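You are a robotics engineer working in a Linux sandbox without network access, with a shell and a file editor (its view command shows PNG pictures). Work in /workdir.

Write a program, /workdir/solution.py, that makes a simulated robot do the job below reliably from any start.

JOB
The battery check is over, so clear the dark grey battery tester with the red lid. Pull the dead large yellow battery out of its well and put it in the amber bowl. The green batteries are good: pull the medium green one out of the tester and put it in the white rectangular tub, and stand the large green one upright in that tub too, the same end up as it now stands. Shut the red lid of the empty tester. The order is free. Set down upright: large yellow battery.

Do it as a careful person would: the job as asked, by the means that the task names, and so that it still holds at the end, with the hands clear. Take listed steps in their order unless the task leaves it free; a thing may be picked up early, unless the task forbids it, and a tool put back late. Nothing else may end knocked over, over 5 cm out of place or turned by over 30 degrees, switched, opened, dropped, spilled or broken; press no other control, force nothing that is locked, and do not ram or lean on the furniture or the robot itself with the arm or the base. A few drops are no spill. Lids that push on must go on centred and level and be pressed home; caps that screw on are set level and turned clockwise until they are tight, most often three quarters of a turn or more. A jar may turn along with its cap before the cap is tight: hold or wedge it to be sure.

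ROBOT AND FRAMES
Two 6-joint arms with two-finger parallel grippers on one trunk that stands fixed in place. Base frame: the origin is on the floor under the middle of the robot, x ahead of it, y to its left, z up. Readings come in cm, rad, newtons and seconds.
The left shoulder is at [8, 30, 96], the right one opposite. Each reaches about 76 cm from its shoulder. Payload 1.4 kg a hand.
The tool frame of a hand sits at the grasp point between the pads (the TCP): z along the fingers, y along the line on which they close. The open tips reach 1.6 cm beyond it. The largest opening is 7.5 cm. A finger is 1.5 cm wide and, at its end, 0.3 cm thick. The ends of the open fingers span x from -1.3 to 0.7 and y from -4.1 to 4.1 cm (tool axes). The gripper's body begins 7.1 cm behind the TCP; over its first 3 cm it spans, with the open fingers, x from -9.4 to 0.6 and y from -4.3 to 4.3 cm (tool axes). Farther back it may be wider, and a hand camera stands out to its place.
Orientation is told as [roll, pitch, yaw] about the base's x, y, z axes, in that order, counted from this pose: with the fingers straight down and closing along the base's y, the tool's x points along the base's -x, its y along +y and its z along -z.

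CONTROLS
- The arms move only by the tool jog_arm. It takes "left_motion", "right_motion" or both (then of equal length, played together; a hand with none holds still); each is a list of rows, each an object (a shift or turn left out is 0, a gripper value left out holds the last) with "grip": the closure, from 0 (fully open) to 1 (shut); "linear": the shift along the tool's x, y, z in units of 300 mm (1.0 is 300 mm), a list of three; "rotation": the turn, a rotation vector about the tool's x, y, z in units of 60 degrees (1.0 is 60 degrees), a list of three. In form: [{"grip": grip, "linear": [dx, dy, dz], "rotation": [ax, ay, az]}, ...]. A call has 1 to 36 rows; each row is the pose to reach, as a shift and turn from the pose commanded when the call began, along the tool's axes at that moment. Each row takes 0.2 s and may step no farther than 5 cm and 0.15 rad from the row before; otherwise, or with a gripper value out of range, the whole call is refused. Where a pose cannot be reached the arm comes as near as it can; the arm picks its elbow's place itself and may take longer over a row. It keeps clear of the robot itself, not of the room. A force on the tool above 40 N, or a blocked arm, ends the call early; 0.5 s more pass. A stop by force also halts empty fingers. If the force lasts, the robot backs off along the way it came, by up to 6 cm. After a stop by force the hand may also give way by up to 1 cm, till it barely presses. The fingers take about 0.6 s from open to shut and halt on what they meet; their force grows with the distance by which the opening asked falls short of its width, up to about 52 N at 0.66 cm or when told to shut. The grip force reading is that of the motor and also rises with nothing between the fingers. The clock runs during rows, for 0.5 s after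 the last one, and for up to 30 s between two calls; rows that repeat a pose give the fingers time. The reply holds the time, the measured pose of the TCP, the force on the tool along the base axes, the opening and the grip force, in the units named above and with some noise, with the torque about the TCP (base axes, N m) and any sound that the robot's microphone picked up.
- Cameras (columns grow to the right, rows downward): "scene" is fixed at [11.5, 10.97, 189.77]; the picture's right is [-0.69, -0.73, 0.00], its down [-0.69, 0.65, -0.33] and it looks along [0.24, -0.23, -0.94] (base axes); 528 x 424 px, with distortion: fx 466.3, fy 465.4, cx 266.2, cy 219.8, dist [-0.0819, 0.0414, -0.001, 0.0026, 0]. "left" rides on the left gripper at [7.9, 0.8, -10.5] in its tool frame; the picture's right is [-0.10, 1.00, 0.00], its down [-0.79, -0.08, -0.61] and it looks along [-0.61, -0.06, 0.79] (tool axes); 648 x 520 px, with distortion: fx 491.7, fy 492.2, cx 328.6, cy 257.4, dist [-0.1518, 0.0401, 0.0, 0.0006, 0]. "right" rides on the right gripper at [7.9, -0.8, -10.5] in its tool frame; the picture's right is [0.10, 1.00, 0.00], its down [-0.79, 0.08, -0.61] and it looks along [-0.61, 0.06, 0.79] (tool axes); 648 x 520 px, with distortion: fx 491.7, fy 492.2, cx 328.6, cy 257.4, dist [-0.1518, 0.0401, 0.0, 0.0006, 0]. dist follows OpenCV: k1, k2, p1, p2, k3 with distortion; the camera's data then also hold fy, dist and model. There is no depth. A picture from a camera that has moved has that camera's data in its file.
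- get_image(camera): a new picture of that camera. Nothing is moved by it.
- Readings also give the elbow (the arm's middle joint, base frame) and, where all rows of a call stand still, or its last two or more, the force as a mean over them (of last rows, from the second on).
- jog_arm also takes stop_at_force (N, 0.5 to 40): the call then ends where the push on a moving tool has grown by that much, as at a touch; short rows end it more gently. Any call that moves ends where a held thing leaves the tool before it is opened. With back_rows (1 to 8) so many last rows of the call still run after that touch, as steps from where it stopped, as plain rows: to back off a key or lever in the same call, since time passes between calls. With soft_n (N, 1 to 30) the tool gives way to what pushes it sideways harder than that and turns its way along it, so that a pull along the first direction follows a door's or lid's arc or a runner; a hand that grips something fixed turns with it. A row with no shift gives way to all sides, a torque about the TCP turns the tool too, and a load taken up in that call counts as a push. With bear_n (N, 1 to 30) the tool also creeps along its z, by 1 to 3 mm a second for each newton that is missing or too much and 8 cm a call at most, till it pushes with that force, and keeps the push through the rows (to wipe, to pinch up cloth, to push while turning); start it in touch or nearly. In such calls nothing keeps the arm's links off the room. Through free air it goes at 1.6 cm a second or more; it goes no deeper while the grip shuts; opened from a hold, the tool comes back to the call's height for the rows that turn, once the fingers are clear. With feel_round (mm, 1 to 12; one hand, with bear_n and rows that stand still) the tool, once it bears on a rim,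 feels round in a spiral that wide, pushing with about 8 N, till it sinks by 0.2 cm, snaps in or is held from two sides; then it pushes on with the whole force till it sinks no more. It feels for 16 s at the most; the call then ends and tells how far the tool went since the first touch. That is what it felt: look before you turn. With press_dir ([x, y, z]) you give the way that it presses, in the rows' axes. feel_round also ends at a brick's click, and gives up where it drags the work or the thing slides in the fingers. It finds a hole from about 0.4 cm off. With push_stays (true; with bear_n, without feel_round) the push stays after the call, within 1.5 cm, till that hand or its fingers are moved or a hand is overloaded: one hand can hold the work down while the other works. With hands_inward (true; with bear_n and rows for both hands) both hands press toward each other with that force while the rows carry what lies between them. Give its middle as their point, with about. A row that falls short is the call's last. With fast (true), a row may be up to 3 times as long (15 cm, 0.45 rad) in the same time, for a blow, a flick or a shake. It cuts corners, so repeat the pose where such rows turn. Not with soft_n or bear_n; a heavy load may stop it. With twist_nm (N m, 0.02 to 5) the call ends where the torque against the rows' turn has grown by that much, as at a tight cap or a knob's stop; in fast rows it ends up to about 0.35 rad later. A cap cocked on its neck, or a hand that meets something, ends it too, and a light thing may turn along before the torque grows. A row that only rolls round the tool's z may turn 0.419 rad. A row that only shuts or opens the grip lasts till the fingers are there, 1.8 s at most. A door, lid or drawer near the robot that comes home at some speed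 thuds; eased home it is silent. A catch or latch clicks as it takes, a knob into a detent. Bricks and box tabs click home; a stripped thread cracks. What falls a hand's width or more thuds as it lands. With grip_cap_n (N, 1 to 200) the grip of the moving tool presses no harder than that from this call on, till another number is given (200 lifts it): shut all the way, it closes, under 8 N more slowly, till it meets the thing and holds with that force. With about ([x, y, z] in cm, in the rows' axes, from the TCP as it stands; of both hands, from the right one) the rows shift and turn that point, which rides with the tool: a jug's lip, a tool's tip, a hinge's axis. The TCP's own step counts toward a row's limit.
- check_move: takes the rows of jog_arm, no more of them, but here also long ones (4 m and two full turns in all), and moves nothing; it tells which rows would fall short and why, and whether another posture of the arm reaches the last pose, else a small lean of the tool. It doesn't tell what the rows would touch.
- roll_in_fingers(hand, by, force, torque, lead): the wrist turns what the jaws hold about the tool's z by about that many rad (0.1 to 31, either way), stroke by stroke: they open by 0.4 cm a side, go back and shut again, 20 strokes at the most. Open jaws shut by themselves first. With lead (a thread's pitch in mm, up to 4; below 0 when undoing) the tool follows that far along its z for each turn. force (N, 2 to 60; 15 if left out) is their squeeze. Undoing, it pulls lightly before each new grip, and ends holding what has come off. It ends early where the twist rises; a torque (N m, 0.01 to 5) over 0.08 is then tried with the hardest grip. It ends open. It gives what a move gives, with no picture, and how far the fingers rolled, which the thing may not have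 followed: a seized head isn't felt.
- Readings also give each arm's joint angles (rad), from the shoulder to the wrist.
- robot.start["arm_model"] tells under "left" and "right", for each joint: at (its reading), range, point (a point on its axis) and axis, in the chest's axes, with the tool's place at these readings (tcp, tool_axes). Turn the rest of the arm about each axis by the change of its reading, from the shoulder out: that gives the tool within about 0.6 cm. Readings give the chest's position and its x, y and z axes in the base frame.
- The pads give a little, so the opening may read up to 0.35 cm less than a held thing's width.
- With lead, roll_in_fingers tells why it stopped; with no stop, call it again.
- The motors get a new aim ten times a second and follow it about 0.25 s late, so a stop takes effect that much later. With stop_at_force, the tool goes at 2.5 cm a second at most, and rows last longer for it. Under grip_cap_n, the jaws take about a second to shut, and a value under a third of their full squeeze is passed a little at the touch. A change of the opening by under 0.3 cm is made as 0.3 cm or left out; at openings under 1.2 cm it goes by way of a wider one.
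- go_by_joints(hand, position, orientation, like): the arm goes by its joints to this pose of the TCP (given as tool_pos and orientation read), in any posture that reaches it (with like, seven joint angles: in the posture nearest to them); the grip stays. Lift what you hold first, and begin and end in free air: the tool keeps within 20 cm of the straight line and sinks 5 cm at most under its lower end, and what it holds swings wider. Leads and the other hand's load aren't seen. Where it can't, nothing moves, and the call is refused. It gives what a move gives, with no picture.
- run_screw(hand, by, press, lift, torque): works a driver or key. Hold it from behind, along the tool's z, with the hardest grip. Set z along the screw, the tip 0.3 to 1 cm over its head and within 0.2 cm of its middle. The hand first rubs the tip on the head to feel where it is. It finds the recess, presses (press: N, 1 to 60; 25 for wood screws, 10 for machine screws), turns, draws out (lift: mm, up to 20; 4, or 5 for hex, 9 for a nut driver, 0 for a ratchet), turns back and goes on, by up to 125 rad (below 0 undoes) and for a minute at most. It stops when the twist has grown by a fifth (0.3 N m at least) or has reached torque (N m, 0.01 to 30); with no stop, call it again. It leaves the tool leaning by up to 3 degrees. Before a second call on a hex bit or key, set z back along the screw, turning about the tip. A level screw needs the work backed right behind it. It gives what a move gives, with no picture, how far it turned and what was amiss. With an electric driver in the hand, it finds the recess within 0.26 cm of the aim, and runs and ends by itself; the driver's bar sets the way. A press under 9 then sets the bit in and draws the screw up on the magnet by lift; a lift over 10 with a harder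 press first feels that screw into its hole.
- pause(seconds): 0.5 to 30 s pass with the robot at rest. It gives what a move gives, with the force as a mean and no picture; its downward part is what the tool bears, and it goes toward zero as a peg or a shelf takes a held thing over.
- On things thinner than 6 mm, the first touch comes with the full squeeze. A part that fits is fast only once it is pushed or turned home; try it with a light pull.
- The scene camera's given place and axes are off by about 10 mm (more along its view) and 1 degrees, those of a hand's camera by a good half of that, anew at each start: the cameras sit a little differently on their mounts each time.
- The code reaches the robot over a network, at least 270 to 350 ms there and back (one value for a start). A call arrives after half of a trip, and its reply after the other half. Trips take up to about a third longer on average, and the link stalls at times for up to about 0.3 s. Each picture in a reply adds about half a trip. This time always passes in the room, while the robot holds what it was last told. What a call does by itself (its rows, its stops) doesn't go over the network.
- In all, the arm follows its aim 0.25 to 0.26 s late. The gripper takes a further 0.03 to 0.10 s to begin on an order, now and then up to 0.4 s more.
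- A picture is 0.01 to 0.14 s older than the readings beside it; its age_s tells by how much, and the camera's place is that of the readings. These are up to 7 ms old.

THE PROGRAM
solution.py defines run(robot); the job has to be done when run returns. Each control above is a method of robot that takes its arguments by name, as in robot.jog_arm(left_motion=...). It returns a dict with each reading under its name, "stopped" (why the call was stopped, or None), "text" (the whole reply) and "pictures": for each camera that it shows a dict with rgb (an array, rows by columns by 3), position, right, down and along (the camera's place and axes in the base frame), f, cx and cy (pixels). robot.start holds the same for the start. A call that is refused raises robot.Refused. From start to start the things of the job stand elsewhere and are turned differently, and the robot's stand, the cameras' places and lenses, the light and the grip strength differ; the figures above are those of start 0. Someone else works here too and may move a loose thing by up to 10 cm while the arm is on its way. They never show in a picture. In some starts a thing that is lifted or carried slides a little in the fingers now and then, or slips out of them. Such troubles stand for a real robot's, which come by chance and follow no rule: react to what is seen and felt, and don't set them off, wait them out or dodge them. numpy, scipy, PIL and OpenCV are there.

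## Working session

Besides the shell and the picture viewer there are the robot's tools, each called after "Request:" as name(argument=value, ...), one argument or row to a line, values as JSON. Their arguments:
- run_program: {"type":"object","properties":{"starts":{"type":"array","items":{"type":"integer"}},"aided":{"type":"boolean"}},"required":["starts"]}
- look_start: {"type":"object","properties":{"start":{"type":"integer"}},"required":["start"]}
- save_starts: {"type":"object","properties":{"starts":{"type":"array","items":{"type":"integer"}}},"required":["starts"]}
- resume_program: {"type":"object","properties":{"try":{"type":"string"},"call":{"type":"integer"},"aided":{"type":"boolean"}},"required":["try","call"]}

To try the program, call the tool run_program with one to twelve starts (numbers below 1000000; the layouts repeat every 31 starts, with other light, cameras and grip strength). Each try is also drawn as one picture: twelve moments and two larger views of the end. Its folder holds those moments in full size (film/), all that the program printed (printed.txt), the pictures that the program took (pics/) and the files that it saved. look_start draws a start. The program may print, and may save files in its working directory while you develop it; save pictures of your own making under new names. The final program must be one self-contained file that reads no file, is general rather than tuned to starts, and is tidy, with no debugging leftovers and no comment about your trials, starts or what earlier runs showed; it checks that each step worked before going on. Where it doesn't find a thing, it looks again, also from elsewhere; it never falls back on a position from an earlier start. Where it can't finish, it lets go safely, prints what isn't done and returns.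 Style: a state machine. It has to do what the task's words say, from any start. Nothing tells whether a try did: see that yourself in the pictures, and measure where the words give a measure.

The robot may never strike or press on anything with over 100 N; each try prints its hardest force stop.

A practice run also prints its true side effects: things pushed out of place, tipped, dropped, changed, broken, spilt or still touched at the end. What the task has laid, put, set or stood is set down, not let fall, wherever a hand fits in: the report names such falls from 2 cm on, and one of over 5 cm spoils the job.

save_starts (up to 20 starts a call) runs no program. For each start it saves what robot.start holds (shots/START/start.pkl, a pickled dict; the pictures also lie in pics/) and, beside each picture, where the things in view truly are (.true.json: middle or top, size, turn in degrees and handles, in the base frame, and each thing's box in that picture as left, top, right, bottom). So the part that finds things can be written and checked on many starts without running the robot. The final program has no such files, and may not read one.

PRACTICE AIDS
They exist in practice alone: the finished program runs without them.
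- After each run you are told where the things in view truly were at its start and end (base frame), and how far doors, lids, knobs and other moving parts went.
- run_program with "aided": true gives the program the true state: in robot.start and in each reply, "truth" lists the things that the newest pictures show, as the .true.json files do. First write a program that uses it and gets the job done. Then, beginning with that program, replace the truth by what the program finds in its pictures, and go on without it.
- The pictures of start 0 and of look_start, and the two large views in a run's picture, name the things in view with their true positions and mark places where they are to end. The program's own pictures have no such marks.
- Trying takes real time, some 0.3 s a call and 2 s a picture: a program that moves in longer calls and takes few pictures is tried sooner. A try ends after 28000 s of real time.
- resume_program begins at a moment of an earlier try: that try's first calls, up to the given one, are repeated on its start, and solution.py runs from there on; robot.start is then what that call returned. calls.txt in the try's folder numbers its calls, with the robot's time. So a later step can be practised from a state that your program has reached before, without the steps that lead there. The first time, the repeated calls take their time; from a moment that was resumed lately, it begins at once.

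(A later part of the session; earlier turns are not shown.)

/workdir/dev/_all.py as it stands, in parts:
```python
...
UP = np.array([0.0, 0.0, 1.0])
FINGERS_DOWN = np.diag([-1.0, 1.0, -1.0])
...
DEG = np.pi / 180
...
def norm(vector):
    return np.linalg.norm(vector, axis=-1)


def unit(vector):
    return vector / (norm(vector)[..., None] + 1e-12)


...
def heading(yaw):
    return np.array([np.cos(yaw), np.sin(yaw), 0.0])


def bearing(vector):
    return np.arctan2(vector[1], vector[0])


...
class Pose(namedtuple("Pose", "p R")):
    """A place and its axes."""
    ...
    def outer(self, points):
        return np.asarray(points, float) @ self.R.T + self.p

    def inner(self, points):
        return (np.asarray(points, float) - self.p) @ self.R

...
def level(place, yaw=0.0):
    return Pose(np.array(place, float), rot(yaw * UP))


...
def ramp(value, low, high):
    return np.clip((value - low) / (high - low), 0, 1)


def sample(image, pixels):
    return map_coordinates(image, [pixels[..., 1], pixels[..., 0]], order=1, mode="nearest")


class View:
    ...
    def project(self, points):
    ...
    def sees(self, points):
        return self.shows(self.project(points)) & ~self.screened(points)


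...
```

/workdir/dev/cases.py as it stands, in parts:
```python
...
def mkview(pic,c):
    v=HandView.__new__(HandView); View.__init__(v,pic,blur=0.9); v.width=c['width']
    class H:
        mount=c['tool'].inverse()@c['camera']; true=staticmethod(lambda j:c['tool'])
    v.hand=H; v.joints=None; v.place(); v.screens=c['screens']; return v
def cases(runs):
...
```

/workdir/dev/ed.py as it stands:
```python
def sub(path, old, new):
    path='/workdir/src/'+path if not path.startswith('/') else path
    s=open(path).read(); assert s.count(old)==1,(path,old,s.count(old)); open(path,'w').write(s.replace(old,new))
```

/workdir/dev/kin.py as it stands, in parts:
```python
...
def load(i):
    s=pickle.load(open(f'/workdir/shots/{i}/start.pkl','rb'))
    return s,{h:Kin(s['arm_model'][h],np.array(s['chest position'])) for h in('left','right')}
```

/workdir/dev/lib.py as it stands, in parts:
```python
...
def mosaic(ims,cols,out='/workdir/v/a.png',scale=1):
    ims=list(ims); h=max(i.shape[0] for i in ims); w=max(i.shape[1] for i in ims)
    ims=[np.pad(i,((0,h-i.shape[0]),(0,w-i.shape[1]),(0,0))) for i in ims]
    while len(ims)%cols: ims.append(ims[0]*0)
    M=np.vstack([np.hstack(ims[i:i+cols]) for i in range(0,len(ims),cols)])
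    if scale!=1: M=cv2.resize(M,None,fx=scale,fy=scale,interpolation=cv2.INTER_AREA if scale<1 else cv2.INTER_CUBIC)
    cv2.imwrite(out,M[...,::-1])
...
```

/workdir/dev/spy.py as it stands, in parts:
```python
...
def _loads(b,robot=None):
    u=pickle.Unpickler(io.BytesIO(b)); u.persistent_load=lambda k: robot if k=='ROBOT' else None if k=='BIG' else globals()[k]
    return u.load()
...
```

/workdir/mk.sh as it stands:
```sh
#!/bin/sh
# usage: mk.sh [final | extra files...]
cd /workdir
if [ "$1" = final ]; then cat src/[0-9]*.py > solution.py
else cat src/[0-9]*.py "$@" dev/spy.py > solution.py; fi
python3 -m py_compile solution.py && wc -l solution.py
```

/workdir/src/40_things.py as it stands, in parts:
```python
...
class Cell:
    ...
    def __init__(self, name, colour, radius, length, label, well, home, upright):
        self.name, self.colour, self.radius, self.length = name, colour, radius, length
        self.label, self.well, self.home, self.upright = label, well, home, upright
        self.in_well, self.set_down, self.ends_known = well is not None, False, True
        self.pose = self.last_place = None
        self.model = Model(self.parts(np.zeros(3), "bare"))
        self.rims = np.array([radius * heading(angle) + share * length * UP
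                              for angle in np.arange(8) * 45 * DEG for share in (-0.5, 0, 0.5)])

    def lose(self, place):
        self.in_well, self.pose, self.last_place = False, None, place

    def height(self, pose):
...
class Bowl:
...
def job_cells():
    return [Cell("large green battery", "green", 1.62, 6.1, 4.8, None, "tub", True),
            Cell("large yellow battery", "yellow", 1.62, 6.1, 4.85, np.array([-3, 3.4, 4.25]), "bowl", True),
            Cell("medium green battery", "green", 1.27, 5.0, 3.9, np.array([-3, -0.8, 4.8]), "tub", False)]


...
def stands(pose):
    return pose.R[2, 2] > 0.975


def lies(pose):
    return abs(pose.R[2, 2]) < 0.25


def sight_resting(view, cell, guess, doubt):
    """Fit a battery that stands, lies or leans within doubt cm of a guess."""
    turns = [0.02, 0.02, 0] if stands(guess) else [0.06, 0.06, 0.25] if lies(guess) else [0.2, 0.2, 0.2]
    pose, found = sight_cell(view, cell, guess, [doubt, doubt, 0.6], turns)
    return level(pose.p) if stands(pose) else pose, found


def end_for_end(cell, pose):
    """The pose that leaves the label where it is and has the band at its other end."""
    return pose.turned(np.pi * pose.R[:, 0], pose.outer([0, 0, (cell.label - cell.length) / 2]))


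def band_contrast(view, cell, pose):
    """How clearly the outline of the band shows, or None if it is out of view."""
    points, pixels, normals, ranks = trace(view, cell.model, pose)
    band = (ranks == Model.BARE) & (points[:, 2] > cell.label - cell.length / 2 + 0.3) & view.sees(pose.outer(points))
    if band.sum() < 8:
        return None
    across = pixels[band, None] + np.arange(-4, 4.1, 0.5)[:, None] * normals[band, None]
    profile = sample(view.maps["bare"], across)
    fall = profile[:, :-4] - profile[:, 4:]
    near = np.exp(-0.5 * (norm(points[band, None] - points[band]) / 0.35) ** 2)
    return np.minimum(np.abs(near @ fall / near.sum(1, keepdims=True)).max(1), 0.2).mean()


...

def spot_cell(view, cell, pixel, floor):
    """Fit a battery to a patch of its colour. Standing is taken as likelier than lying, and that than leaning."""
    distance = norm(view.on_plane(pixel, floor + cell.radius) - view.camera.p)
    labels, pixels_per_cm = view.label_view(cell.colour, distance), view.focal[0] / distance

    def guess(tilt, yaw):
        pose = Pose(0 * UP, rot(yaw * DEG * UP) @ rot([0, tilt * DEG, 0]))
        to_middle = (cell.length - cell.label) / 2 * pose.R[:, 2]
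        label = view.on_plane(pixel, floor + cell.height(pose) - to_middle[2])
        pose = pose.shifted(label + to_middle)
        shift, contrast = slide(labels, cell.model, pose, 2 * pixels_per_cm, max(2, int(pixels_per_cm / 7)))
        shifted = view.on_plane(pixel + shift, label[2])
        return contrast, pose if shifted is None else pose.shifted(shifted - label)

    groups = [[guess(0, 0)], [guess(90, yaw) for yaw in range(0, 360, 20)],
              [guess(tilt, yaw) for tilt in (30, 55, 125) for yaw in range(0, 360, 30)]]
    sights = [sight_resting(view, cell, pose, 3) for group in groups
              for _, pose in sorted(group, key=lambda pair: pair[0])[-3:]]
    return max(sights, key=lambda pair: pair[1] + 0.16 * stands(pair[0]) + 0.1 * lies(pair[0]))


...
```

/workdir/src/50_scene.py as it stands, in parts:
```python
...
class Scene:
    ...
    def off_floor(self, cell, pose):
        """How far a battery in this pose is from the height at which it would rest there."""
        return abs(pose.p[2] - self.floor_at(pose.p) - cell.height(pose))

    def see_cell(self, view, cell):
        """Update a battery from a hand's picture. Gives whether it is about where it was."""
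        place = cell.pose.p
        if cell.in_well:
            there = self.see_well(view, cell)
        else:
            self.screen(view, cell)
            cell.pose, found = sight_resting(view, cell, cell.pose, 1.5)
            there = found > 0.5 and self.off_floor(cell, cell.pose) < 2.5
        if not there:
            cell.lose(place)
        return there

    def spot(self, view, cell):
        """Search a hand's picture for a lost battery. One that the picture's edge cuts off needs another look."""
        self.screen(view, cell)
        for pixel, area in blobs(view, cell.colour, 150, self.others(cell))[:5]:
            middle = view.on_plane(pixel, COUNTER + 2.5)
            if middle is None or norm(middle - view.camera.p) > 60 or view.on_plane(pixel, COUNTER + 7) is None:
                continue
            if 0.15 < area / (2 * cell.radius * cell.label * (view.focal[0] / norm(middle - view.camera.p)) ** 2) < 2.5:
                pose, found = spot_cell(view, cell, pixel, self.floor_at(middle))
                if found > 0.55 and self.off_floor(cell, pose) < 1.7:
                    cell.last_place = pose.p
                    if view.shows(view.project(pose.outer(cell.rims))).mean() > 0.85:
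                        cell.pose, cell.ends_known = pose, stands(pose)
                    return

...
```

```bash
cd /workdir && cat dev/spy.py dev/res.py dev/t12.py dev/t13.py dev/t14.py dev/sum.sh dev/ovs.py dev/cases.py; ls runs | tail -50
```

```text
# ======== dev harness
import pickle, os, traceback
np.set_printoptions(precision=2, suppress=True, linewidth=200)
_LOG=[]; _N=[0]
def note(*a): print(*a, file=open('log.txt','a'))
class Spy:
    def __init__(s,r): s.r=r; s.start=r.start; s.Refused=r.Refused; s.truth=r.start.get('truth'); s.clock=0; s.seen=set()
    def __getattr__(s,name):
        def call(**kw):
            rep=getattr(s.r,name)(**kw); _LOG.append((name,{k:v for k,v in kw.items() if 'motion' not in k},rep))
            if rep.get('truth'): s.truth=rep['truth']
            if name=='get_image':
                T=[f"{t['name'].split()[0 if t['name'].endswith('y') else -1]}{t['centre']}"+(f"t{t['tilt']}" if t.get('tilt') else '')+(f"a{t['now']}" if 'now' in t else '') for t in rep.get('truth') or [] if 'batter' in t['name'] or 'bowl' in t['name']]
                T=[t for t in T if t not in s.seen]; s.seen|=set(T)
                note(f"[{len(_LOG)}] pic {kw['camera']}",' '.join(sorted(T)))
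            else:
                n='left' if 'left_motion' in kw else 'right'; s.clock=rep['clock']
                extra=[l for l in rep['text'].split('\n') if not l.startswith(('left_','right_','chest','clock')) and 'joints allow' not in l and l.strip()]
                note(f"[{len(_LOG)}] {n[0]} t={rep['clock']:.0f} n={len(kw.get(n+'_motion',[]))} read={np.array(rep[n+'_tool_pos'])} F={np.array(rep[n+'_ft_force'])} w={rep[n+'_width']} gf={rep[n+'_finger_force']}",rep['stopped'] or '',extra or '')
            return rep
        return call
def _overlay(view,items,txt=''):
    im=(255*(view.picture['rgb']/255.)**0.7).astype(np.uint8)
    for model,pose in items:
        for u in trace(view,model,pose)[1]:
            if np.abs(u).max()<3000: cv2.circle(im,tuple((u*16).astype(int)),16,(0,255,255),-1,cv2.LINE_AA,4)
    if isinstance(view,HandView): im=np.ascontiguousarray(im[::-1,::-1])
    cv2.putText(im,txt,(5,im.shape[0]-10),0,0.8,(255,0,255),2)
    _N[0]+=1; cv2.imwrite(f'o{len(_LOG):03d}_{_N[0]:03d}.jpg',im[...,::-1])
_fit=fit; _Q=[0]
def _show(view,model,P,f):
    _overlay(view,[(model,P)],f'{len(_LOG)} f={f:.2f}'); note(f"     fit {P.p} up={P.R[:,2]} f={f:.2f}",f"tool {view.tool.inner(P.p)}" if hasattr(view,'tool') and norm(view.tool.p-P.p)<4 else '')
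def fit(sights,*a,**k):
    P,f=_fit(sights,*a,**k)
    if not _Q[0]: _show(*sights[0],P,f)
    return P,f
_sc=sight_cell
def sight_cell(view,cell,*a,**k):
    _Q[0]=1; P,f=_sc(view,cell,*a,**k); _Q[0]=0; _show(view,cell.model,P,f)
    if hasattr(view,'tool'): _SIGHTS.append(_dumps(dict(n=len(_LOG),camera=view.camera,tool=view.tool,width=view.width,side=view.hand.side,screens=view.screens,cell=cell.name,args=a,pose=P,found=f)))
    return P,f
def _scored(name):
    f=globals()[name]
    def g(view,*a):
        _Q[0]=1; sc,P=f(view,*a); _Q[0]=0; note(f"     {name} {sc:.2f}",P and P.p[:2],P and round(bearing(P.R[:,0])/DEG)); return sc,P
    globals()[name]=g
for _n in ('find_tub','find_bowl','find_tester'): _scored(_n)
def _noted(cls,name,fmt):
    f=getattr(cls,name) if cls else globals()[name]
    def g(*a,**k):
        r=f(*a,**k); note('    ',name,fmt(r,*a)); return r
    setattr(cls,name,g) if cls else globals().__setitem__(name,g)
_noted(None,'lid_angle',lambda r,*a:round(r/DEG)); _noted(None,'end_evidence',lambda r,*a:round(r,2))
_noted(Planner,'route',lambda r,*a:[x.p for x in r]); _noted(Scene,'patches',lambda r,*a:[x[:2] for x in r])
_noted(Planner,'plan',lambda r,s,c,h:(c.name,r and (r.hand.side,round(r.cost,1))))
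import io
_SNAP=[]; _SIGHTS=[]
class _P(pickle.Pickler):
    def persistent_id(s,o):
        if isinstance(o,Spy): return 'ROBOT'
        if isinstance(o,type) and globals().get(o.__name__) is o and o.__name__ not in('Rotation',): return o.__name__
        if isinstance(o,np.ndarray) and o.size>100000 and o.dtype!=np.uint8 and s.lean: return 'BIG'
        if isinstance(o,dict) and 'arm_model' in o and s.lean: return 'BIG'
def _dumps(o,lean=True):
    b=io.BytesIO(); p=_P(b); p.lean=lean; p.dump(o); return b.getvalue()
def _loads(b,robot=None):
    u=pickle.Unpickler(io.BytesIO(b)); u.persistent_load=lambda k: robot if k=='ROBOT' else None if k=='BIG' else globals()[k]
    return u.load()
def _snap(job):
    c=job.scene.counter; job.scene.counter=None
    b=_dumps(job); job.scene.counter=c; return b
def restore(run_dir,call,robot,state=None):
    """the job as it was at the last state boundary at or before that call"""
    n,name,b=[x for x in pickle.load(open(f'/workdir/runs/{run_dir}/snap.pkl','rb')) if x[0]<=call and state in(None,x[1])][-1]
    job=_loads(b,robot); S,L=pickle.load(open(f'/workdir/runs/{run_dir}/log.pkl','rb'))
    for h in job.hands:
        if 'left_tool_pos' in robot.start: h.reply=robot.start
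        elif h.reply is None: h.reply=S
        if n!=call: h.resync()
    pics=[e[2] for e in L[:n] if e[0]=='get_image' and e[1]['camera']=='scene']
    if pics: job.scene.counter=View(pics[0]['pictures']['scene'])
    return job,name
def _wrap(name):
    f=getattr(Job,name)
    def g(self):
        _SNAP.append((len(_LOG),name,_snap(self)))
        x=''
        if name=='aim':
            A=self.axes; x=f"{self.hand.side} tilt {np.arccos(-A[2,2])/DEG:.0f} yaw {bearing(A[:,2])/DEG:.0f} slope {np.arcsin(A[2,1])/DEG:.0f} skew {askew(self.cell.pose,A)/DEG:.0f} at {self.cell.pose.p} up {self.cell.pose.R[:,2]}"
        if name=='lower': x=f"place {self.place.spot} yaw {bearing(self.place.axes[:,2])/DEG:.0f} c{self.place.cost:.1f} {self.place.final} held {self.held.p} {self.held.R[:,2]}"
        note(f"== {name}",self.cell.name if self.cell else '',x)
        try: return f(self)
        except Setback as e: note('!! SETBACK',name,e); raise
    g.__name__=name; setattr(Job,name,g)
import inspect,re
_src=open('/workdir/src/70_job.py').read().split('# ---- states',1)[1]
for _n in re.findall(r'    def (\w+)\(self\):',_src):
    if _n!='let_go': _wrap(_n)
_run=run
def run(robot):
    try: _run(Spy(robot))
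    finally: _save(robot)
def _save(robot):
    pickle.dump((robot.start,_LOG),open('log.pkl','wb')); pickle.dump(_SNAP,open('snap.pkl','wb')); pickle.dump(_SIGHTS,open('sights.pkl','wb'))


def run(robot):
    best=None
    for line in open('/workdir/dev/resume.txt'):
        d,call,*state=line.split(); call=int(call)
        t=[float(l.split()[1]) for l in open(f'/workdir/runs/{d}/calls.txt') if l.split()[0]==str(call)][0]
        gap=abs(t-robot.start['clock'])
        if best is None or gap<best[0]: best=(gap,d,call,state[0] if state else None)
    assert best[0]<1.5,best
    job,name=restore(best[1],best[2],robot,best[3])
    note('resumed',best,name)
    if name=='pull_lid' and best[1]<'020': name='check_lid'
    job.wake=getattr(job,name); job.run()
# build a cache of fitted views with the true end sense
exec(open('/workdir/dev/cases.py').read())
import sys
out=[]
for d,c,v,cell,T,tilt in cases(sys.argv[2:]):
    if cell.name.startswith('medium'): continue
    held=norm(c['tool'].p-c['pose'].p)<4
    if c['found']<0.45 and c['args'][1][0]!=3: continue
    P=c['pose']
    if c['args'][1][0]==3:
        if tilt<10: continue
        S=[_loads(b) for b in pickle.load(open(f'/workdir/runs/{d}/sights.pkl','rb'))]; P=max((s for s in S if s['n']==c['n'] and s['cell']==c['cell']),key=lambda s:s['found'])['pose']
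    Q=end_for_end(cell,P)
    if tilt>170: P=Q
    elif tilt>10 and tilt<80 and P.R[2,2]<0: P=Q
    elif 80<=tilt<=100 and d.startswith('029') and P.R[0,2]<0: P=Q
    out.append((d,c['n'],{**v.picture,'truth':None},dict(width=c['width'],tool=c['tool'],camera=c['camera'],screens=c['screens']),cell.name,P,tilt,held))
open(sys.argv[1],'wb').write(_dumps(out,False)); print(len(out))
exec(open('/workdir/dev/cases.py').read())
import sys
cells={c.name:c for c in job_cells()}
D=_loads(open('/tmp/ends1.pkl','rb').read())
if len(sys.argv)>1: exec(open(sys.argv[1]).read())
res=[]; ims=[]
for d,n,pic,c,name,P,tilt,held in D:
    v=mkview(pic,c); cell=cells[name]; cell.pose=P
    if held: 
        cs=[band_contrast(v,cell,p) for p in (P,end_for_end(cell,P))]; e=0 if None in cs else 3*(cs[0]-cs[1])
    else: e=end_evidence(v,cell)
    res.append((d,n,cell.colour,tilt,held,e,v,cell,P))
for col in ('green','yellow'):
    for nm,sel in (('stand',lambda r:r[3]<10 and not r[4]),('fallen',lambda r:r[3]>=10 and not r[4]),('held',lambda r:r[4])):
        e=np.array([r[5] for r in res if r[2]==col and sel(r)]); 
        if len(e): print(col,nm,len(e),'wrong',(e<0).sum(),'zero',(e==0).sum(),'pct 0,10,50,90',np.percentile(e,[0,10,50,90]))
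for r in sorted([r for r in res if r[5]!=0],key=lambda r:r[5])[:18]:
    v=r[6]; P=r[8]; k=int(2300/norm(P.p-v.camera.p)); im=cv2.resize(cv2.getRectSubPix(v.picture['rgb'],(2*k,2*k),tuple(map(float,v.project(P.p)))),(230,230),interpolation=cv2.INTER_AREA)[::-1,::-1].copy()
    cv2.putText(im,f"{r[0][9:]}:{r[1]} {r[5]:.2f}",(2,14),0,0.5,(255,0,255),1); ims.append(im)
mosaic(ims,6)
exec(open('/workdir/dev/cases.py').read())
cells={c.name:c for c in job_cells()}
D=_loads(open('/tmp/ends1.pkl','rb').read())
def feats(view,cell,pose):
    eye=pose.inner(view.camera.p); top=cell.label-cell.length/2
    ring=np.array([cell.radius*heading(bearing(eye)+t) for t in np.linspace(-55,55,13)*DEG])
    band,label=(pose.outer(ring[:,None]+h[:,None]*UP) for h in (top+np.linspace(0.25,0.9,6),top-np.linspace(0.3,cell.label-0.3,16)))
    ok=view.sees(band.reshape(-1,3)).reshape(band.shape[:2])
    if ok.mean()<0.4: return None
    G=np.log(view.image[...,1]+8)
    b=sample(G,view.project(band)); l=np.percentile(sample(G,view.project(label)),15 if cell.colour=='green' else 85,axis=1)
    r=b-l[:,None]
    return np.median(r[ok]),np.median(b.std(1)[ok.any(1)]),np.percentile(r[ok],75)-np.percentile(r[ok],25)
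R=[]
for d,n,pic,c,name,P,tilt,held in D:
    v=mkview(pic,c); cell=cells[name]
    if (d,n)==('030_start13',216): P=end_for_end(cell,P)
    R.append((d,n,cell.colour,tilt,held,feats(v,cell,P),feats(v,cell,end_for_end(cell,P))))
for col in ('green','yellow'):
  for nm,sel in (('stand',lambda r:r[3]<10 and not r[4]),('fallen',lambda r:r[3]>=10 and not r[4]),('held',lambda r:r[4])):
    for k,w in ((5,'true '),(6,'false')):
        a=np.array([r[k] for r in R if r[2]==col and sel(r) and r[k]])
        print(col,nm,w,len(a),'ratio',np.percentile(a[:,0],[0,10,50,90,100]),'std',np.percentile(a[:,1],[10,50,90]).round(3).tolist(),'iqr',np.percentile(a[:,2],[10,50,90]))
#!/bin/sh
# short trace of runs: sum.sh 018
for d in /workdir/runs/$1_start*; do echo "--- $(basename $d) $(grep -c '^\[' $d/log.txt) calls $(grep -o ' t=[0-9]*' $d/log.txt | tail -1) lid $(grep lid_angle $d/log.txt | awk '{printf "%s ",$2}') presses $(sed -n '/== press_lid/,/== check_lid/p' $d/log.txt | grep -c '^\[') clicks $(grep -c click $d/log.txt)"; awk '/^\[/{n=$1} /^!!/{print n, substr($0,12,110)} /^== (examine|hang|search)/{print n,$0}' $d/log.txt | head -${2:-14}; done
import sys,glob,cv2,numpy as np
ims=[]; cols=int(sys.argv[1])
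for a in sys.argv[2:]:
    d,ns=a.split(':')
    for n in ns.split(','):
        for f in sorted(glob.glob(f'/workdir/runs/{d}/o{int(n):03d}_*.jpg'))[:1]:
            im=cv2.imread(f); im=np.pad(im,((0,520-im.shape[0]),(0,648-im.shape[1]),(0,0))); cv2.putText(im,d[4:],(5,25),0,0.8,(255,0,255),2); ims.append(im)
while len(ims)%cols: ims.append(ims[0]*0)
M=np.vstack([np.hstack(ims[i:i+cols]) for i in range(0,len(ims),cols)]); s=min(1,1500/M.shape[1])
cv2.imwrite('/workdir/v/a.png',cv2.resize(M,None,fx=s,fy=s,interpolation=cv2.INTER_AREA))
exec(open('/workdir/dev/lib.py').read()); exec(open('/workdir/dev/spy.py').read().split('def note')[0]); _t=open('/workdir/dev/spy.py').read()
class Spy: pass
exec(_t[_t.index('import io'):_t.index('def _wrap')])
def mkview(pic,c):
    v=HandView.__new__(HandView); View.__init__(v,pic,blur=0.9); v.width=c['width']
    class H:
        mount=c['tool'].inverse()@c['camera']; true=staticmethod(lambda j:c['tool'])
    v.hand=H; v.joints=None; v.place(); v.screens=c['screens']; return v
def cases(runs):
    cells={c.name:c for c in job_cells()}
    for d in runs:
        S,L=pickle.load(open(f'/workdir/runs/{d}/log.pkl','rb')); seen=set()
        job=_loads([x for x in pickle.load(open(f'/workdir/runs/{d}/snap.pkl','rb')) if x[1]=='calibrate'][0][2])
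        off=job.tester.pose.p-[t for t in S['truth'] if t['name']=='battery tester lid'][0]['pivot']; off[2]=0
        for b in pickle.load(open(f'/workdir/runs/{d}/sights.pkl','rb')):
            c=_loads(b)
            if c['n'] in seen: continue
            seen.add(c['n']); rep=L[c['n']-1][2]
            if c['side'] not in rep.get('pictures',{}) or L[c['n']-1][0]!='get_image': continue
            T=[t for t in rep['truth'] if t['name']==c['cell'].split()[0]+' battery' and norm(t['centre']+off-c['pose'].p)<5]
            if T: yield d,c,mkview(rep['pictures'][c['side']],c),cells[c['cell']],np.array(T[0]['centre'])+off,T[0]['tilt']
def crop(v,cell,P,txt,size=190):
    im=overlay(v,[(cell.model,P)])[::-1,::-1]; r=int(2100/norm(P.p-v.camera.p)); u=v.project(P.p)
    im=np.ascontiguousarray(cv2.resize(cv2.getRectSubPix(np.ascontiguousarray(im),(2*r,2*r),tuple(map(float,u))),(size,size),interpolation=cv2.INTER_AREA)[::-1,::-1])
    cv2.putText(im,txt,(2,14),0,0.45,(255,0,255),1); return im
006_start16
006_start2
006_start5
006_start7
006_start9
007_start2
007_start5
007_start7
008_start0
008_start5
009_start0
009_start3
010_start0
011_start0
012_start0
013_start0
014_start1
014_start2
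014_start3
014_start4
014_start5
014_start6
015_start6
016_start6
017_start6
018_start0
018_start1
018_start2
018_start3
018_start4
018_start5
018_start6
018_start7
019_start10
019_start13
019_start14
019_start19
019_start36
019_start8
020_start8
021_start36
022_start14
023_start8
024_start8
025_start36
026_start14
027_start14
028_start36
029_start10
030_start13
```

```bash
cd /workdir && ./mk.sh final && grep -n "open(" solution.py
```

```text
1818 solution.py
```

Request:
run_program(
  starts=[11,12],
)

```text
start 11: the program ran to its end; ended at 258 s after 151 calls; force stops 0; side effects: none; picture: runs/031_start11/film.png
truly, at the start (base frame, cm): large battery middle [52.0, 3.4, 95.6], turned -90.0 degrees; amber bowl middle [45.1, 21.0, 93.6], turned -177.0 degrees; medium battery middle [52.0, -0.8, 96.2], turned -90.0 degrees; battery tub middle [42.7, -32.5, 93.4], turned 20.0 degrees; large battery middle [50.6, -12.3, 94.4], turned -55.0 degrees; battery tester lid middle [55.4, 0.0, 101.3], turned to 100.0 degrees (shut 0.0, open 100.0); led candle middle [59.1, 37.4, 99.4], turned 10.0 degrees; headlamp head middle [46.0, -68.9, 95.0], turned to 0.0 degrees (shut 0.0, open 60.0); battery tester middle [51.2, 0.0, 95.0], turned -90.0 degrees; headlamp middle [50.4, -69.4, 95.8], turned -96.0 degrees; bunch of bananas middle [62.8, -52.6, 107.7], turned -90.0 degrees; bunch of bananas middle [62.6, 56.3, 108.7], turned -90.0 degrees; led candle middle [60.6, -27.7, 99.3], turned 60.0 degrees; led candle middle [59.4, -68.5, 100.6], turned 110.0 degrees; banana stand middle [65.2, -50.8, 106.5], turned -90.0 degrees; banana stand middle [65.1, 55.7, 106.5], turned -90.0 degrees
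truly, at the end (base frame, cm): large battery middle [44.9, 21.8, 95.0], turned -51.0 degrees; amber bowl middle [45.1, 21.0, 93.6], turned -177.0 degrees; medium battery middle [42.1, -31.3, 94.3], turned -105.0 degrees; battery tub middle [42.7, -32.5, 93.4], turned 20.0 degrees; large battery middle [47.6, -29.3, 94.8], turned -75.0 degrees; battery tester lid middle [52.6, 0.2, 99.2], turned to -0.0 degrees (shut 0.0, open 100.0); headlamp switch middle [46.7, -69.0, 98.2], slid to -0.0 (shut 0.0, open 0.2); headlamp head middle [46.0, -68.9, 95.0], turned to 0.0 degrees (shut 0.0, open 60.0); led candle middle [59.1, 37.4, 99.4], turned 10.0 degrees; bunch of bananas middle [62.8, -52.6, 107.7], turned -90.0 degrees; headlamp middle [50.4, -69.4, 95.8], turned -96.0 degrees; led candle middle [60.6, -27.7, 99.3], turned 60.0 degrees; bunch of bananas middle [62.6, 56.3, 108.7], turned -90.0 degrees; banana stand middle [65.2, -50.8, 106.5], turned -90.0 degrees; led candle middle [59.4, -68.5, 100.6], turned 110.0 degrees; banana stand middle [65.1, 55.7, 106.5], turned -90.0 degrees
truly, parts that move: battery tester lid turns from 0 (shut) to 100 (open) degrees: 100 at the start, -0 to 100 on the way, -0 at the end; headlamp head turns from 0 (shut) to 60 (open) degrees: 0 at the start, 0 to 0 on the way, 0 at the end; two-way radio talk key slides from 0 (shut) to 2 (open) mm: -0 at the start, -0 to -0 on the way, -0 at the end; two-way radio power knob turns from 0 (shut) to 240 (open) degrees: 0 at the start, 0 to 0 on the way, 0 at the end; two-way radio weather key slides from 0 (shut) to 2 (open) mm: -0 at the start, -0 to -0 on the way, -0 at the end; two-way radio one key slides from 0 (shut) to 1 (open) mm: -0 at the start, -0 to -0 on the way, -0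 at the end; two-way radio four key slides from 0 (shut) to 1 (open) mm: -0 at the start, -0 to -0 on the way, -0 at the end; two-way radio two key slides from 0 (shut) to 1 (open) mm: -0 at the start, -0 to -0 on the way, -0 at the end
The job is done.

start 12: the program ran to its end; ended at 273 s after 156 calls; force stops 0; side effects: none; picture: runs/031_start12/film.png
truly, at the start (base frame, cm): large battery middle [67.0, 18.4, 95.6], turned -90.0 degrees; amber bowl middle [59.8, 36.2, 93.6], turned 165.0 degrees; medium battery middle [67.0, 14.2, 96.2], turned -90.0 degrees; battery tub middle [59.9, -11.5, 93.4], turned 116.0 degrees; large battery middle [53.4, 16.3, 94.4], turned 9.0 degrees; battery tester lid middle [70.4, 15.0, 101.3], turned to 100.0 degrees (shut 0.0, open 100.0); battery tester middle [66.2, 15.0, 95.0], turned -90.0 degrees; headlamp head middle [61.0, -53.9, 95.0], turned to 0.0 degrees (shut 0.0, open 60.0); headlamp switch middle [61.7, -54.0, 98.2], slid to -0.0 (shut 0.0, open 0.2); headlamp middle [65.4, -54.4, 95.8], turned -96.0 degrees; led candle middle [75.6, -12.7, 99.3], turned 60.0 degrees; led candle middle [74.1, 52.4, 99.4], turned 10.0 degrees; headlamp band middle [69.0, -60.7, 93.1], its own corners [[63.3, -58.0, 91.5], [64.1, -50.4, 91.5], [64.1, -50.4, 94.7], [63.3, -58.0, 94.7]], 18% lying open; bunch of bananas middle [77.8, -37.6, 107.7], turned -90.0 degrees; banana stand middle [80.2, -35.8, 106.5], turned -90.0 degrees; led candle middle [74.4, -53.5, 100.6], turned 110.0 degrees
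truly, at the end (base frame, cm): large battery middle [60.4, 35.2, 95.0], turned -72.0 degrees; amber bowl middle [59.8, 36.2, 93.6], turned 165.0 degrees; medium battery middle [57.5, -6.9, 94.3], turned -110.0 degrees; battery tub middle [59.9, -11.5, 93.4], turned 116.0 degrees; large battery middle [61.6, -14.3, 94.8], turned -21.0 degrees; battery tester lid middle [67.5, 15.1, 99.2], turned to -0.0 degrees (shut 0.0, open 100.0); headlamp switch middle [61.7, -54.0, 98.2], slid to -0.0 (shut 0.0, open 0.2); headlamp head middle [61.0, -53.9, 95.0], turned to 0.0 degrees (shut 0.0, open 60.0); headlamp middle [65.4, -54.4, 95.8], turned -96.0 degrees; tail cap middle [60.5, -70.7, 107.2], turned -160.0 degrees
truly, parts that move: battery tester lid turns from 0 (shut) to 100 (open) degrees: 100 at the start, -0 to 100 on the way, -0 at the end; headlamp head turns from 0 (shut) to 60 (open) degrees: 0 at the start, 0 to 0 on the way, 0 at the end; headlamp switch slides from 0 (shut) to 2 (open) mm: -0 at the start, -0 to -0 on the way, -0 at the end; two-way radio talk key slides from 0 (shut) to 2 (open) mm: -0 at the start, -0 to -0 on the way, -0 at the end; two-way radio weather key slides from 0 (shut) to 2 (open) mm: -0 at the start, -0 to -0 on the way, -0 at the end; two-way radio one key slides from 0 (shut) to 1 (open) mm: -0 at the start, -0 to -0 on the way, -0 at the end; two-way radio four key slides from 0 (shut) to 1 (open) mm: -0 at the start, -0 to -0 on the way, -0 at the end; two-way radio two key slides from 0 (shut) to 1 (open) mm: -0 at the start, -0 to -0 on the way, -0 at the end
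The job is done.
```

```bash
cd /workdir && cp solution.py dev/fallback1.py && ls -la /tmp/ends1.pkl && time python3 dev/t14.py; cat dev/lib.py
```

```text
-rw-r--r-- 1 agent agent 178592895 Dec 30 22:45 /tmp/ends1.pkl
green stand true  38 ratio [0.47 0.59 0.68 0.82 0.88] std [0.006, 0.009, 0.016] iqr [0.06 0.1  0.38]
green stand false 38 ratio [-0.08  0.43  0.52  0.69  0.75] std [0.075, 0.114, 0.135] iqr [0.2  0.28 0.37]
green fallen true  26 ratio [0.62 0.64 0.68 0.69 0.7 ] std [0.004, 0.006, 0.012] iqr [0.03 0.28 0.37]
green fallen false 27 ratio [-0.49 -0.47 -0.04  0.49  0.77] std [0.049, 0.079, 0.18] iqr [0.62 0.91 1.2 ]
green held true  25 ratio [0.   0.29 0.47 0.62 0.64] std [0.015, 0.051, 0.095] iqr [0.11 0.31 0.49]
green held false 25 ratio [0.26 0.36 0.61 1.06 1.19] std [0.037, 0.056, 0.078] iqr [0.1  0.13 0.3 ]
yellow stand true  19 ratio [-0.97 -0.86 -0.78 -0.71 -0.68] std [0.066, 0.124, 0.159] iqr [0.48 0.55 0.67]
yellow stand false 18 ratio [-0.69 -0.52 -0.35 -0.11 -0.02] std [0.067, 0.096, 0.116] iqr [0.29 0.38 0.61]
yellow fallen true  39 ratio [-1.22 -0.76 -0.66 -0.36 -0.31] std [0.068, 0.105, 0.121] iqr [0.26 0.46 0.61]
yellow fallen false 39 ratio [-0.28 -0.16 -0.02  0.3   0.68] std [0.021, 0.043, 0.15] iqr [0.11 0.23 0.58]
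yellow held true  28 ratio [-2.09 -1.83 -1.4  -0.6  -0.19] std [0.071, 0.121, 0.173] iqr [0.38 1.16 1.39]
yellow held false 26 ratio [-2.12 -1.82 -0.48  0.17  0.37] std [0.049, 0.125, 0.327] iqr [0.14 0.44 0.78]
import glob,pickle,sys,os,json,time
src=''.join(open(f).read() for f in sorted(glob.glob('/workdir/src/[0-8]*.py')))
exec(compile(src,'/workdir/dev/_all.py','exec')); open('/workdir/dev/_all.py','w').write(src)
np.set_printoptions(precision=2,suppress=True,linewidth=200)
class Fake:
    class Refused(Exception): pass
    def __init__(s,st): s.start=pickle.load(open(f'/workdir/shots/{st%31}/start.pkl','rb')) if isinstance(st,int) else st
def mosaic(ims,cols,out='/workdir/v/a.png',scale=1):
    ims=list(ims); h=max(i.shape[0] for i in ims); w=max(i.shape[1] for i in ims)
    ims=[np.pad(i,((0,h-i.shape[0]),(0,w-i.shape[1]),(0,0))) for i in ims]
    while len(ims)%cols: ims.append(ims[0]*0)
    M=np.vstack([np.hstack(ims[i:i+cols]) for i in range(0,len(ims),cols)])
    if scale!=1: M=cv2.resize(M,None,fx=scale,fy=scale,interpolation=cv2.INTER_AREA if scale<1 else cv2.INTER_CUBIC)
    cv2.imwrite(out,M[...,::-1])
def overlay(view,items,txt='',gamma=0.7):
    im=(255*(view.picture['rgb']/255.)**gamma).astype(np.uint8)
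    for model,pose in items:
        for u in trace(view,model,pose)[1]:
            if np.abs(u).max()<3000: cv2.circle(im,tuple((u*16).astype(int)),16,(0,255,255),-1,cv2.LINE_AA,4)
    if isinstance(view,HandView): im=np.ascontiguousarray(im[::-1,::-1])
    cv2.putText(im,txt,(5,im.shape[0]-10),0,0.7,(255,0,255),2)
    return im
real	0m8.175s
user	0m6.242s
sys	0m0.443s
```

```bash
cd /workdir && cat > dev/t15.py <<'E'
exec(open('/workdir/dev/cases.py').read())
D=_loads(open('/tmp/ends1.pkl','rb').read())
ims=[]; seen={}
for d,n,pic,c,name,P,tilt,held in D:
    k=(d,name,tilt>10)
    if held or seen.get(k,0)>=(3 if tilt>10 else 1): continue
    if tilt<10 and len([1 for q in seen if q[1]==name and not q[2]])>=4 and k not in seen: continue
    seen[k]=seen.get(k,0)+1
    v=mkview(pic,c); r=int(2300/norm(P.p-v.camera.p))
    im=cv2.resize(cv2.getRectSubPix(v.picture['rgb'],(2*r,2*r),tuple(map(float,v.project(P.p)))),(230,230),interpolation=cv2.INTER_AREA)[::-1,::-1].copy()
    cv2.putText(im,f"{d[:3]}{d[9:]}:{n} t{tilt:.0f}",(2,14),0,0.5,(255,0,255),1); ims.append(im)
print(len(ims)); mosaic(ims[:24],6)
E
python3 dev/t15.py
```

```text
17
```

View /workdir/v/a.png

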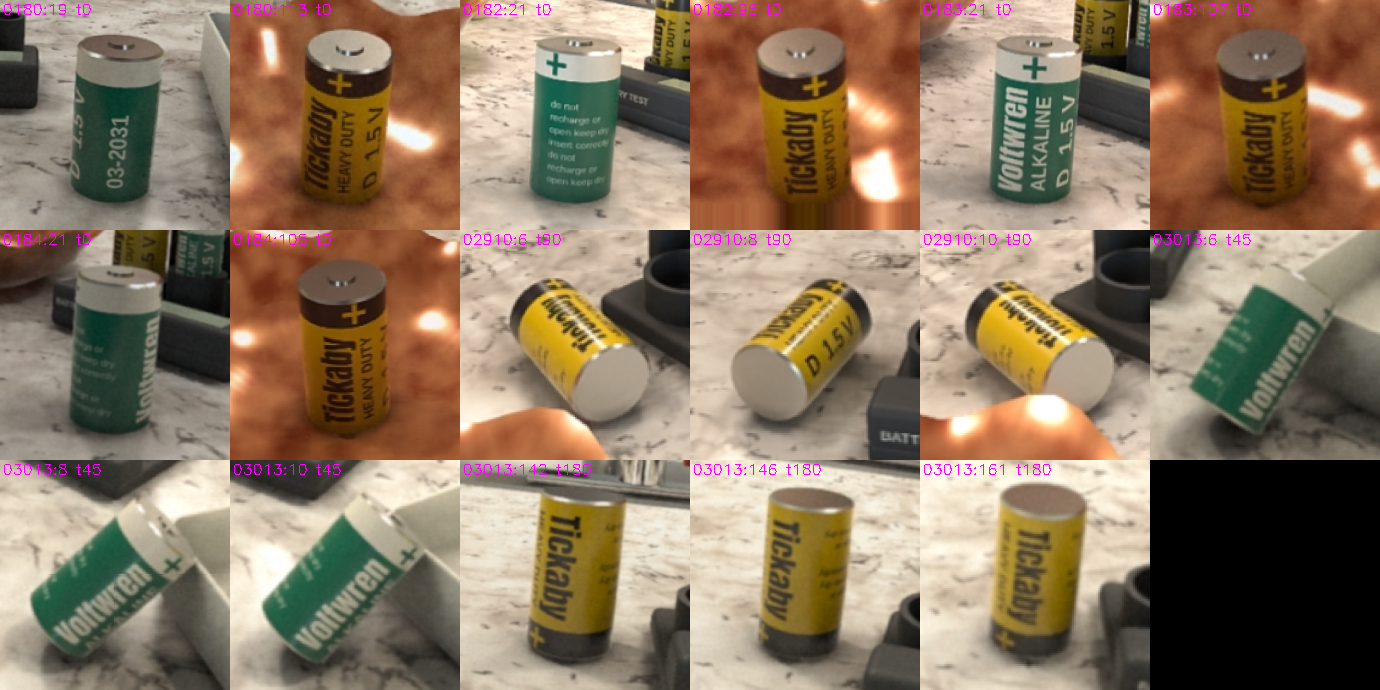

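```bash
cd /workdir && cat > /tmp/e.py <<'E'
import sys; sys.path.insert(0,'/workdir/dev')
from ed import sub
s=open('/workdir/src/40_things.py').read()
a=s.index('def band_contrast'); b=s.index('def spot_cell')
s=s[:a]+'''def band_match(view, cell, pose):
    """How much the ring beyond the label looks like the band, from 0 to 1: dark on yellow, evenly white on green."""
    eye, end = pose.inner(view.camera.p), cell.label - cell.length / 2
    ring = np.array([cell.radius * heading(bearing(eye) + turn) for turn in np.linspace(-55, 55, 13) * DEG])
    band, label = (pose.outer(ring[:, None] + (end + heights[:, None]) * UP)
                   for heights in (np.linspace(0.25, 0.9, 6), np.linspace(0.3 - cell.label, -0.3, 16)))
    seen = np.array([view.sees(line).all() for line in band])
    if seen.sum() < 5:
        return 0.5
    band, label = (np.log(sample(view.image[..., 1], view.project(points[seen])) + 8) for points in (band, label))
    shade = np.median(band - np.percentile(label, 85 if cell.colour == "yellow" else 15, axis=1, keepdims=True))
    if cell.colour == "yellow":
        return ramp(shade, 0, -0.7)
    return ramp(np.median(band.std(1)), 0.05, 0.012) * ramp(abs(shade - 0.68), 0.45, 0.15)


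def end_evidence(view, cell, pose):
    """How much a picture says that a battery has its band where the pose has it, and not at the other end."""
    broadside = norm(np.cross(unit(pose.p - view.camera.p), pose.R[:, 2]))
    return broadside * (band_match(view, cell, pose) - band_match(view, cell, end_for_end(cell, pose)))


'''+s[b:]
open('/workdir/src/40_things.py','w').write(s)
sub('40_things.py','''def lies(pose):''','''def on_end(pose):
    return abs(pose.R[2, 2]) > 0.975


def lies(pose):''')
sub('40_things.py','''    turns = [0.02, 0.02, 0] if stands(guess) else''','''    turns = [0.02, 0.02, 0] if on_end(guess) else''')
sub('40_things.py','''    return level(pose.p) if stands(pose) else pose, found
''','''    if on_end(pose):
        pose = Pose(pose.p, np.eye(3) if stands(pose) else FINGERS_DOWN)
    return pose, found
''')
sub('40_things.py','groups = [[guess(0, 0)],','groups = [[guess(0, 0), guess(180, 0)],')
sub('40_things.py','0.16 * stands(pair[0])','0.16 * on_end(pair[0])')
sub('40_things.py','''        self.in_well, self.set_down, self.ends_known = well is not None, False, True
''','''        self.in_well, self.set_down, self.sure_of_ends = well is not None, False, np.inf
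''')
sub('40_things.py','''        self.in_well, self.pose, self.last_place = False, None, place
''','''        self.in_well, self.pose, self.last_place, self.sure_of_ends = False, None, place, 0

    def weigh_ends(self, evidence):
        """Add up what the pictures say about which end is which, and turn the pose round if they are against it."""
        self.sure_of_ends += evidence
        if self.sure_of_ends < 0:
            self.pose, self.sure_of_ends = end_for_end(self, self.pose), -self.sure_of_ends
''')
sub('50_scene.py','''            there = found > 0.5 and self.off_floor(cell, cell.pose) < 2.5
''','''            there = found > 0.4 and self.off_floor(cell, cell.pose) < 2.5
            cell.weigh_ends(end_evidence(view, cell, cell.pose))
''')
sub('50_scene.py','''                        cell.pose, cell.ends_known = pose, stands(pose)
''','''                        cell.pose = pose
                        cell.weigh_ends(end_evidence(view, cell, pose))
''')
E
python3 /tmp/e.py && cat > dev/t13.py <<'E'
exec(open('/workdir/dev/cases.py').read())
import sys
cells={c.name:c for c in job_cells()}
D=_loads(open('/tmp/ends1.pkl','rb').read())
res=[]; ims=[]
for d,n,pic,c,name,P,tilt,held in D:
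    if held: continue
    v=mkview(pic,c); cell=cells[name]
    if (d,n)==('030_start13',216): P=end_for_end(cell,P)
    res.append((d,n,cell.colour,tilt,held,end_evidence(v,cell,P),v,cell,P))
for col in ('green','yellow'):
    for nm,sel in (('stand',lambda r:r[3]<10),('fallen',lambda r:r[3]>=10)):
        e=np.array([r[5] for r in res if r[2]==col and sel(r)]); 
        if len(e): print(col,nm,len(e),'wrong',(e<0).sum(),'zero',(e==0).sum(),'pct 0,10,50,90',np.percentile(e,[0,10,50,90]))
E
python3 dev/t13.py; python3 - <<'E'
import pickle
S,L=pickle.load(open('/workdir/runs/029_start10/log.pkl','rb'))
for t in L[5][2]['truth']:
    if 'batter' in t['name']: print(t)
E
```

```text
green stand 38 wrong 0 zero 0 pct 0,10,50,90 [0.65 0.75 0.83 0.95]
green fallen 27 wrong 0 zero 0 pct 0,10,50,90 [0.5  0.86 0.99 1.  ]
yellow stand 19 wrong 0 zero 0 pct 0,10,50,90 [0.01 0.23 0.4  0.69]
yellow fallen 39 wrong 0 zero 0 pct 0,10,50,90 [0.01 0.1  0.57 0.87]
{'name': 'large battery', 'centre': [66.3, 24.9, 93.1], 'size': [3.3, 3.2, 6.1], 'yaw': -98.0, 'tilt': 90, 'foot_top_z': [91.1, 95.0]}
{'name': 'medium battery', 'centre': [66.7, 14.3, 96.2], 'size': [2.6, 2.5, 5.0], 'yaw': -88.0, 'tilt': 0, 'foot_top_z': [93.7, 98.7]}
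{'name': 'battery tub', 'centre': [57.5, -5.2, 93.4], 'size': [20.0, 14.0, 4.0], 'yaw': -85.0, 'tilt': 0, 'foot_top_z': [91.4, 95.4]}
{'name': 'large battery', 'centre': [58.0, -1.0, 94.8], 'size': [3.3, 3.2, 6.1], 'yaw': 46.0, 'tilt': 0, 'foot_top_z': [91.8, 97.9]}
{'name': 'battery tester lid', 'centre': [70.1, 15.3, 101.3], 'handles': [[70.7, 15.3, 104.6]], 'moves': 'turns', 'axis': [-0.04, 1.0, 0.0], 'pivot': [69.6, 15.3, 99.1], 'now': 100.0, 'shut_open': [0.0, 100.0]}
{'name': 'battery tester', 'centre': [65.8, 15.1, 95.0], 'size': [12.0, 8.4, 7.2], 'yaw': -88.0, 'tilt': 0, 'foot_top_z': [91.4, 98.6]}
```

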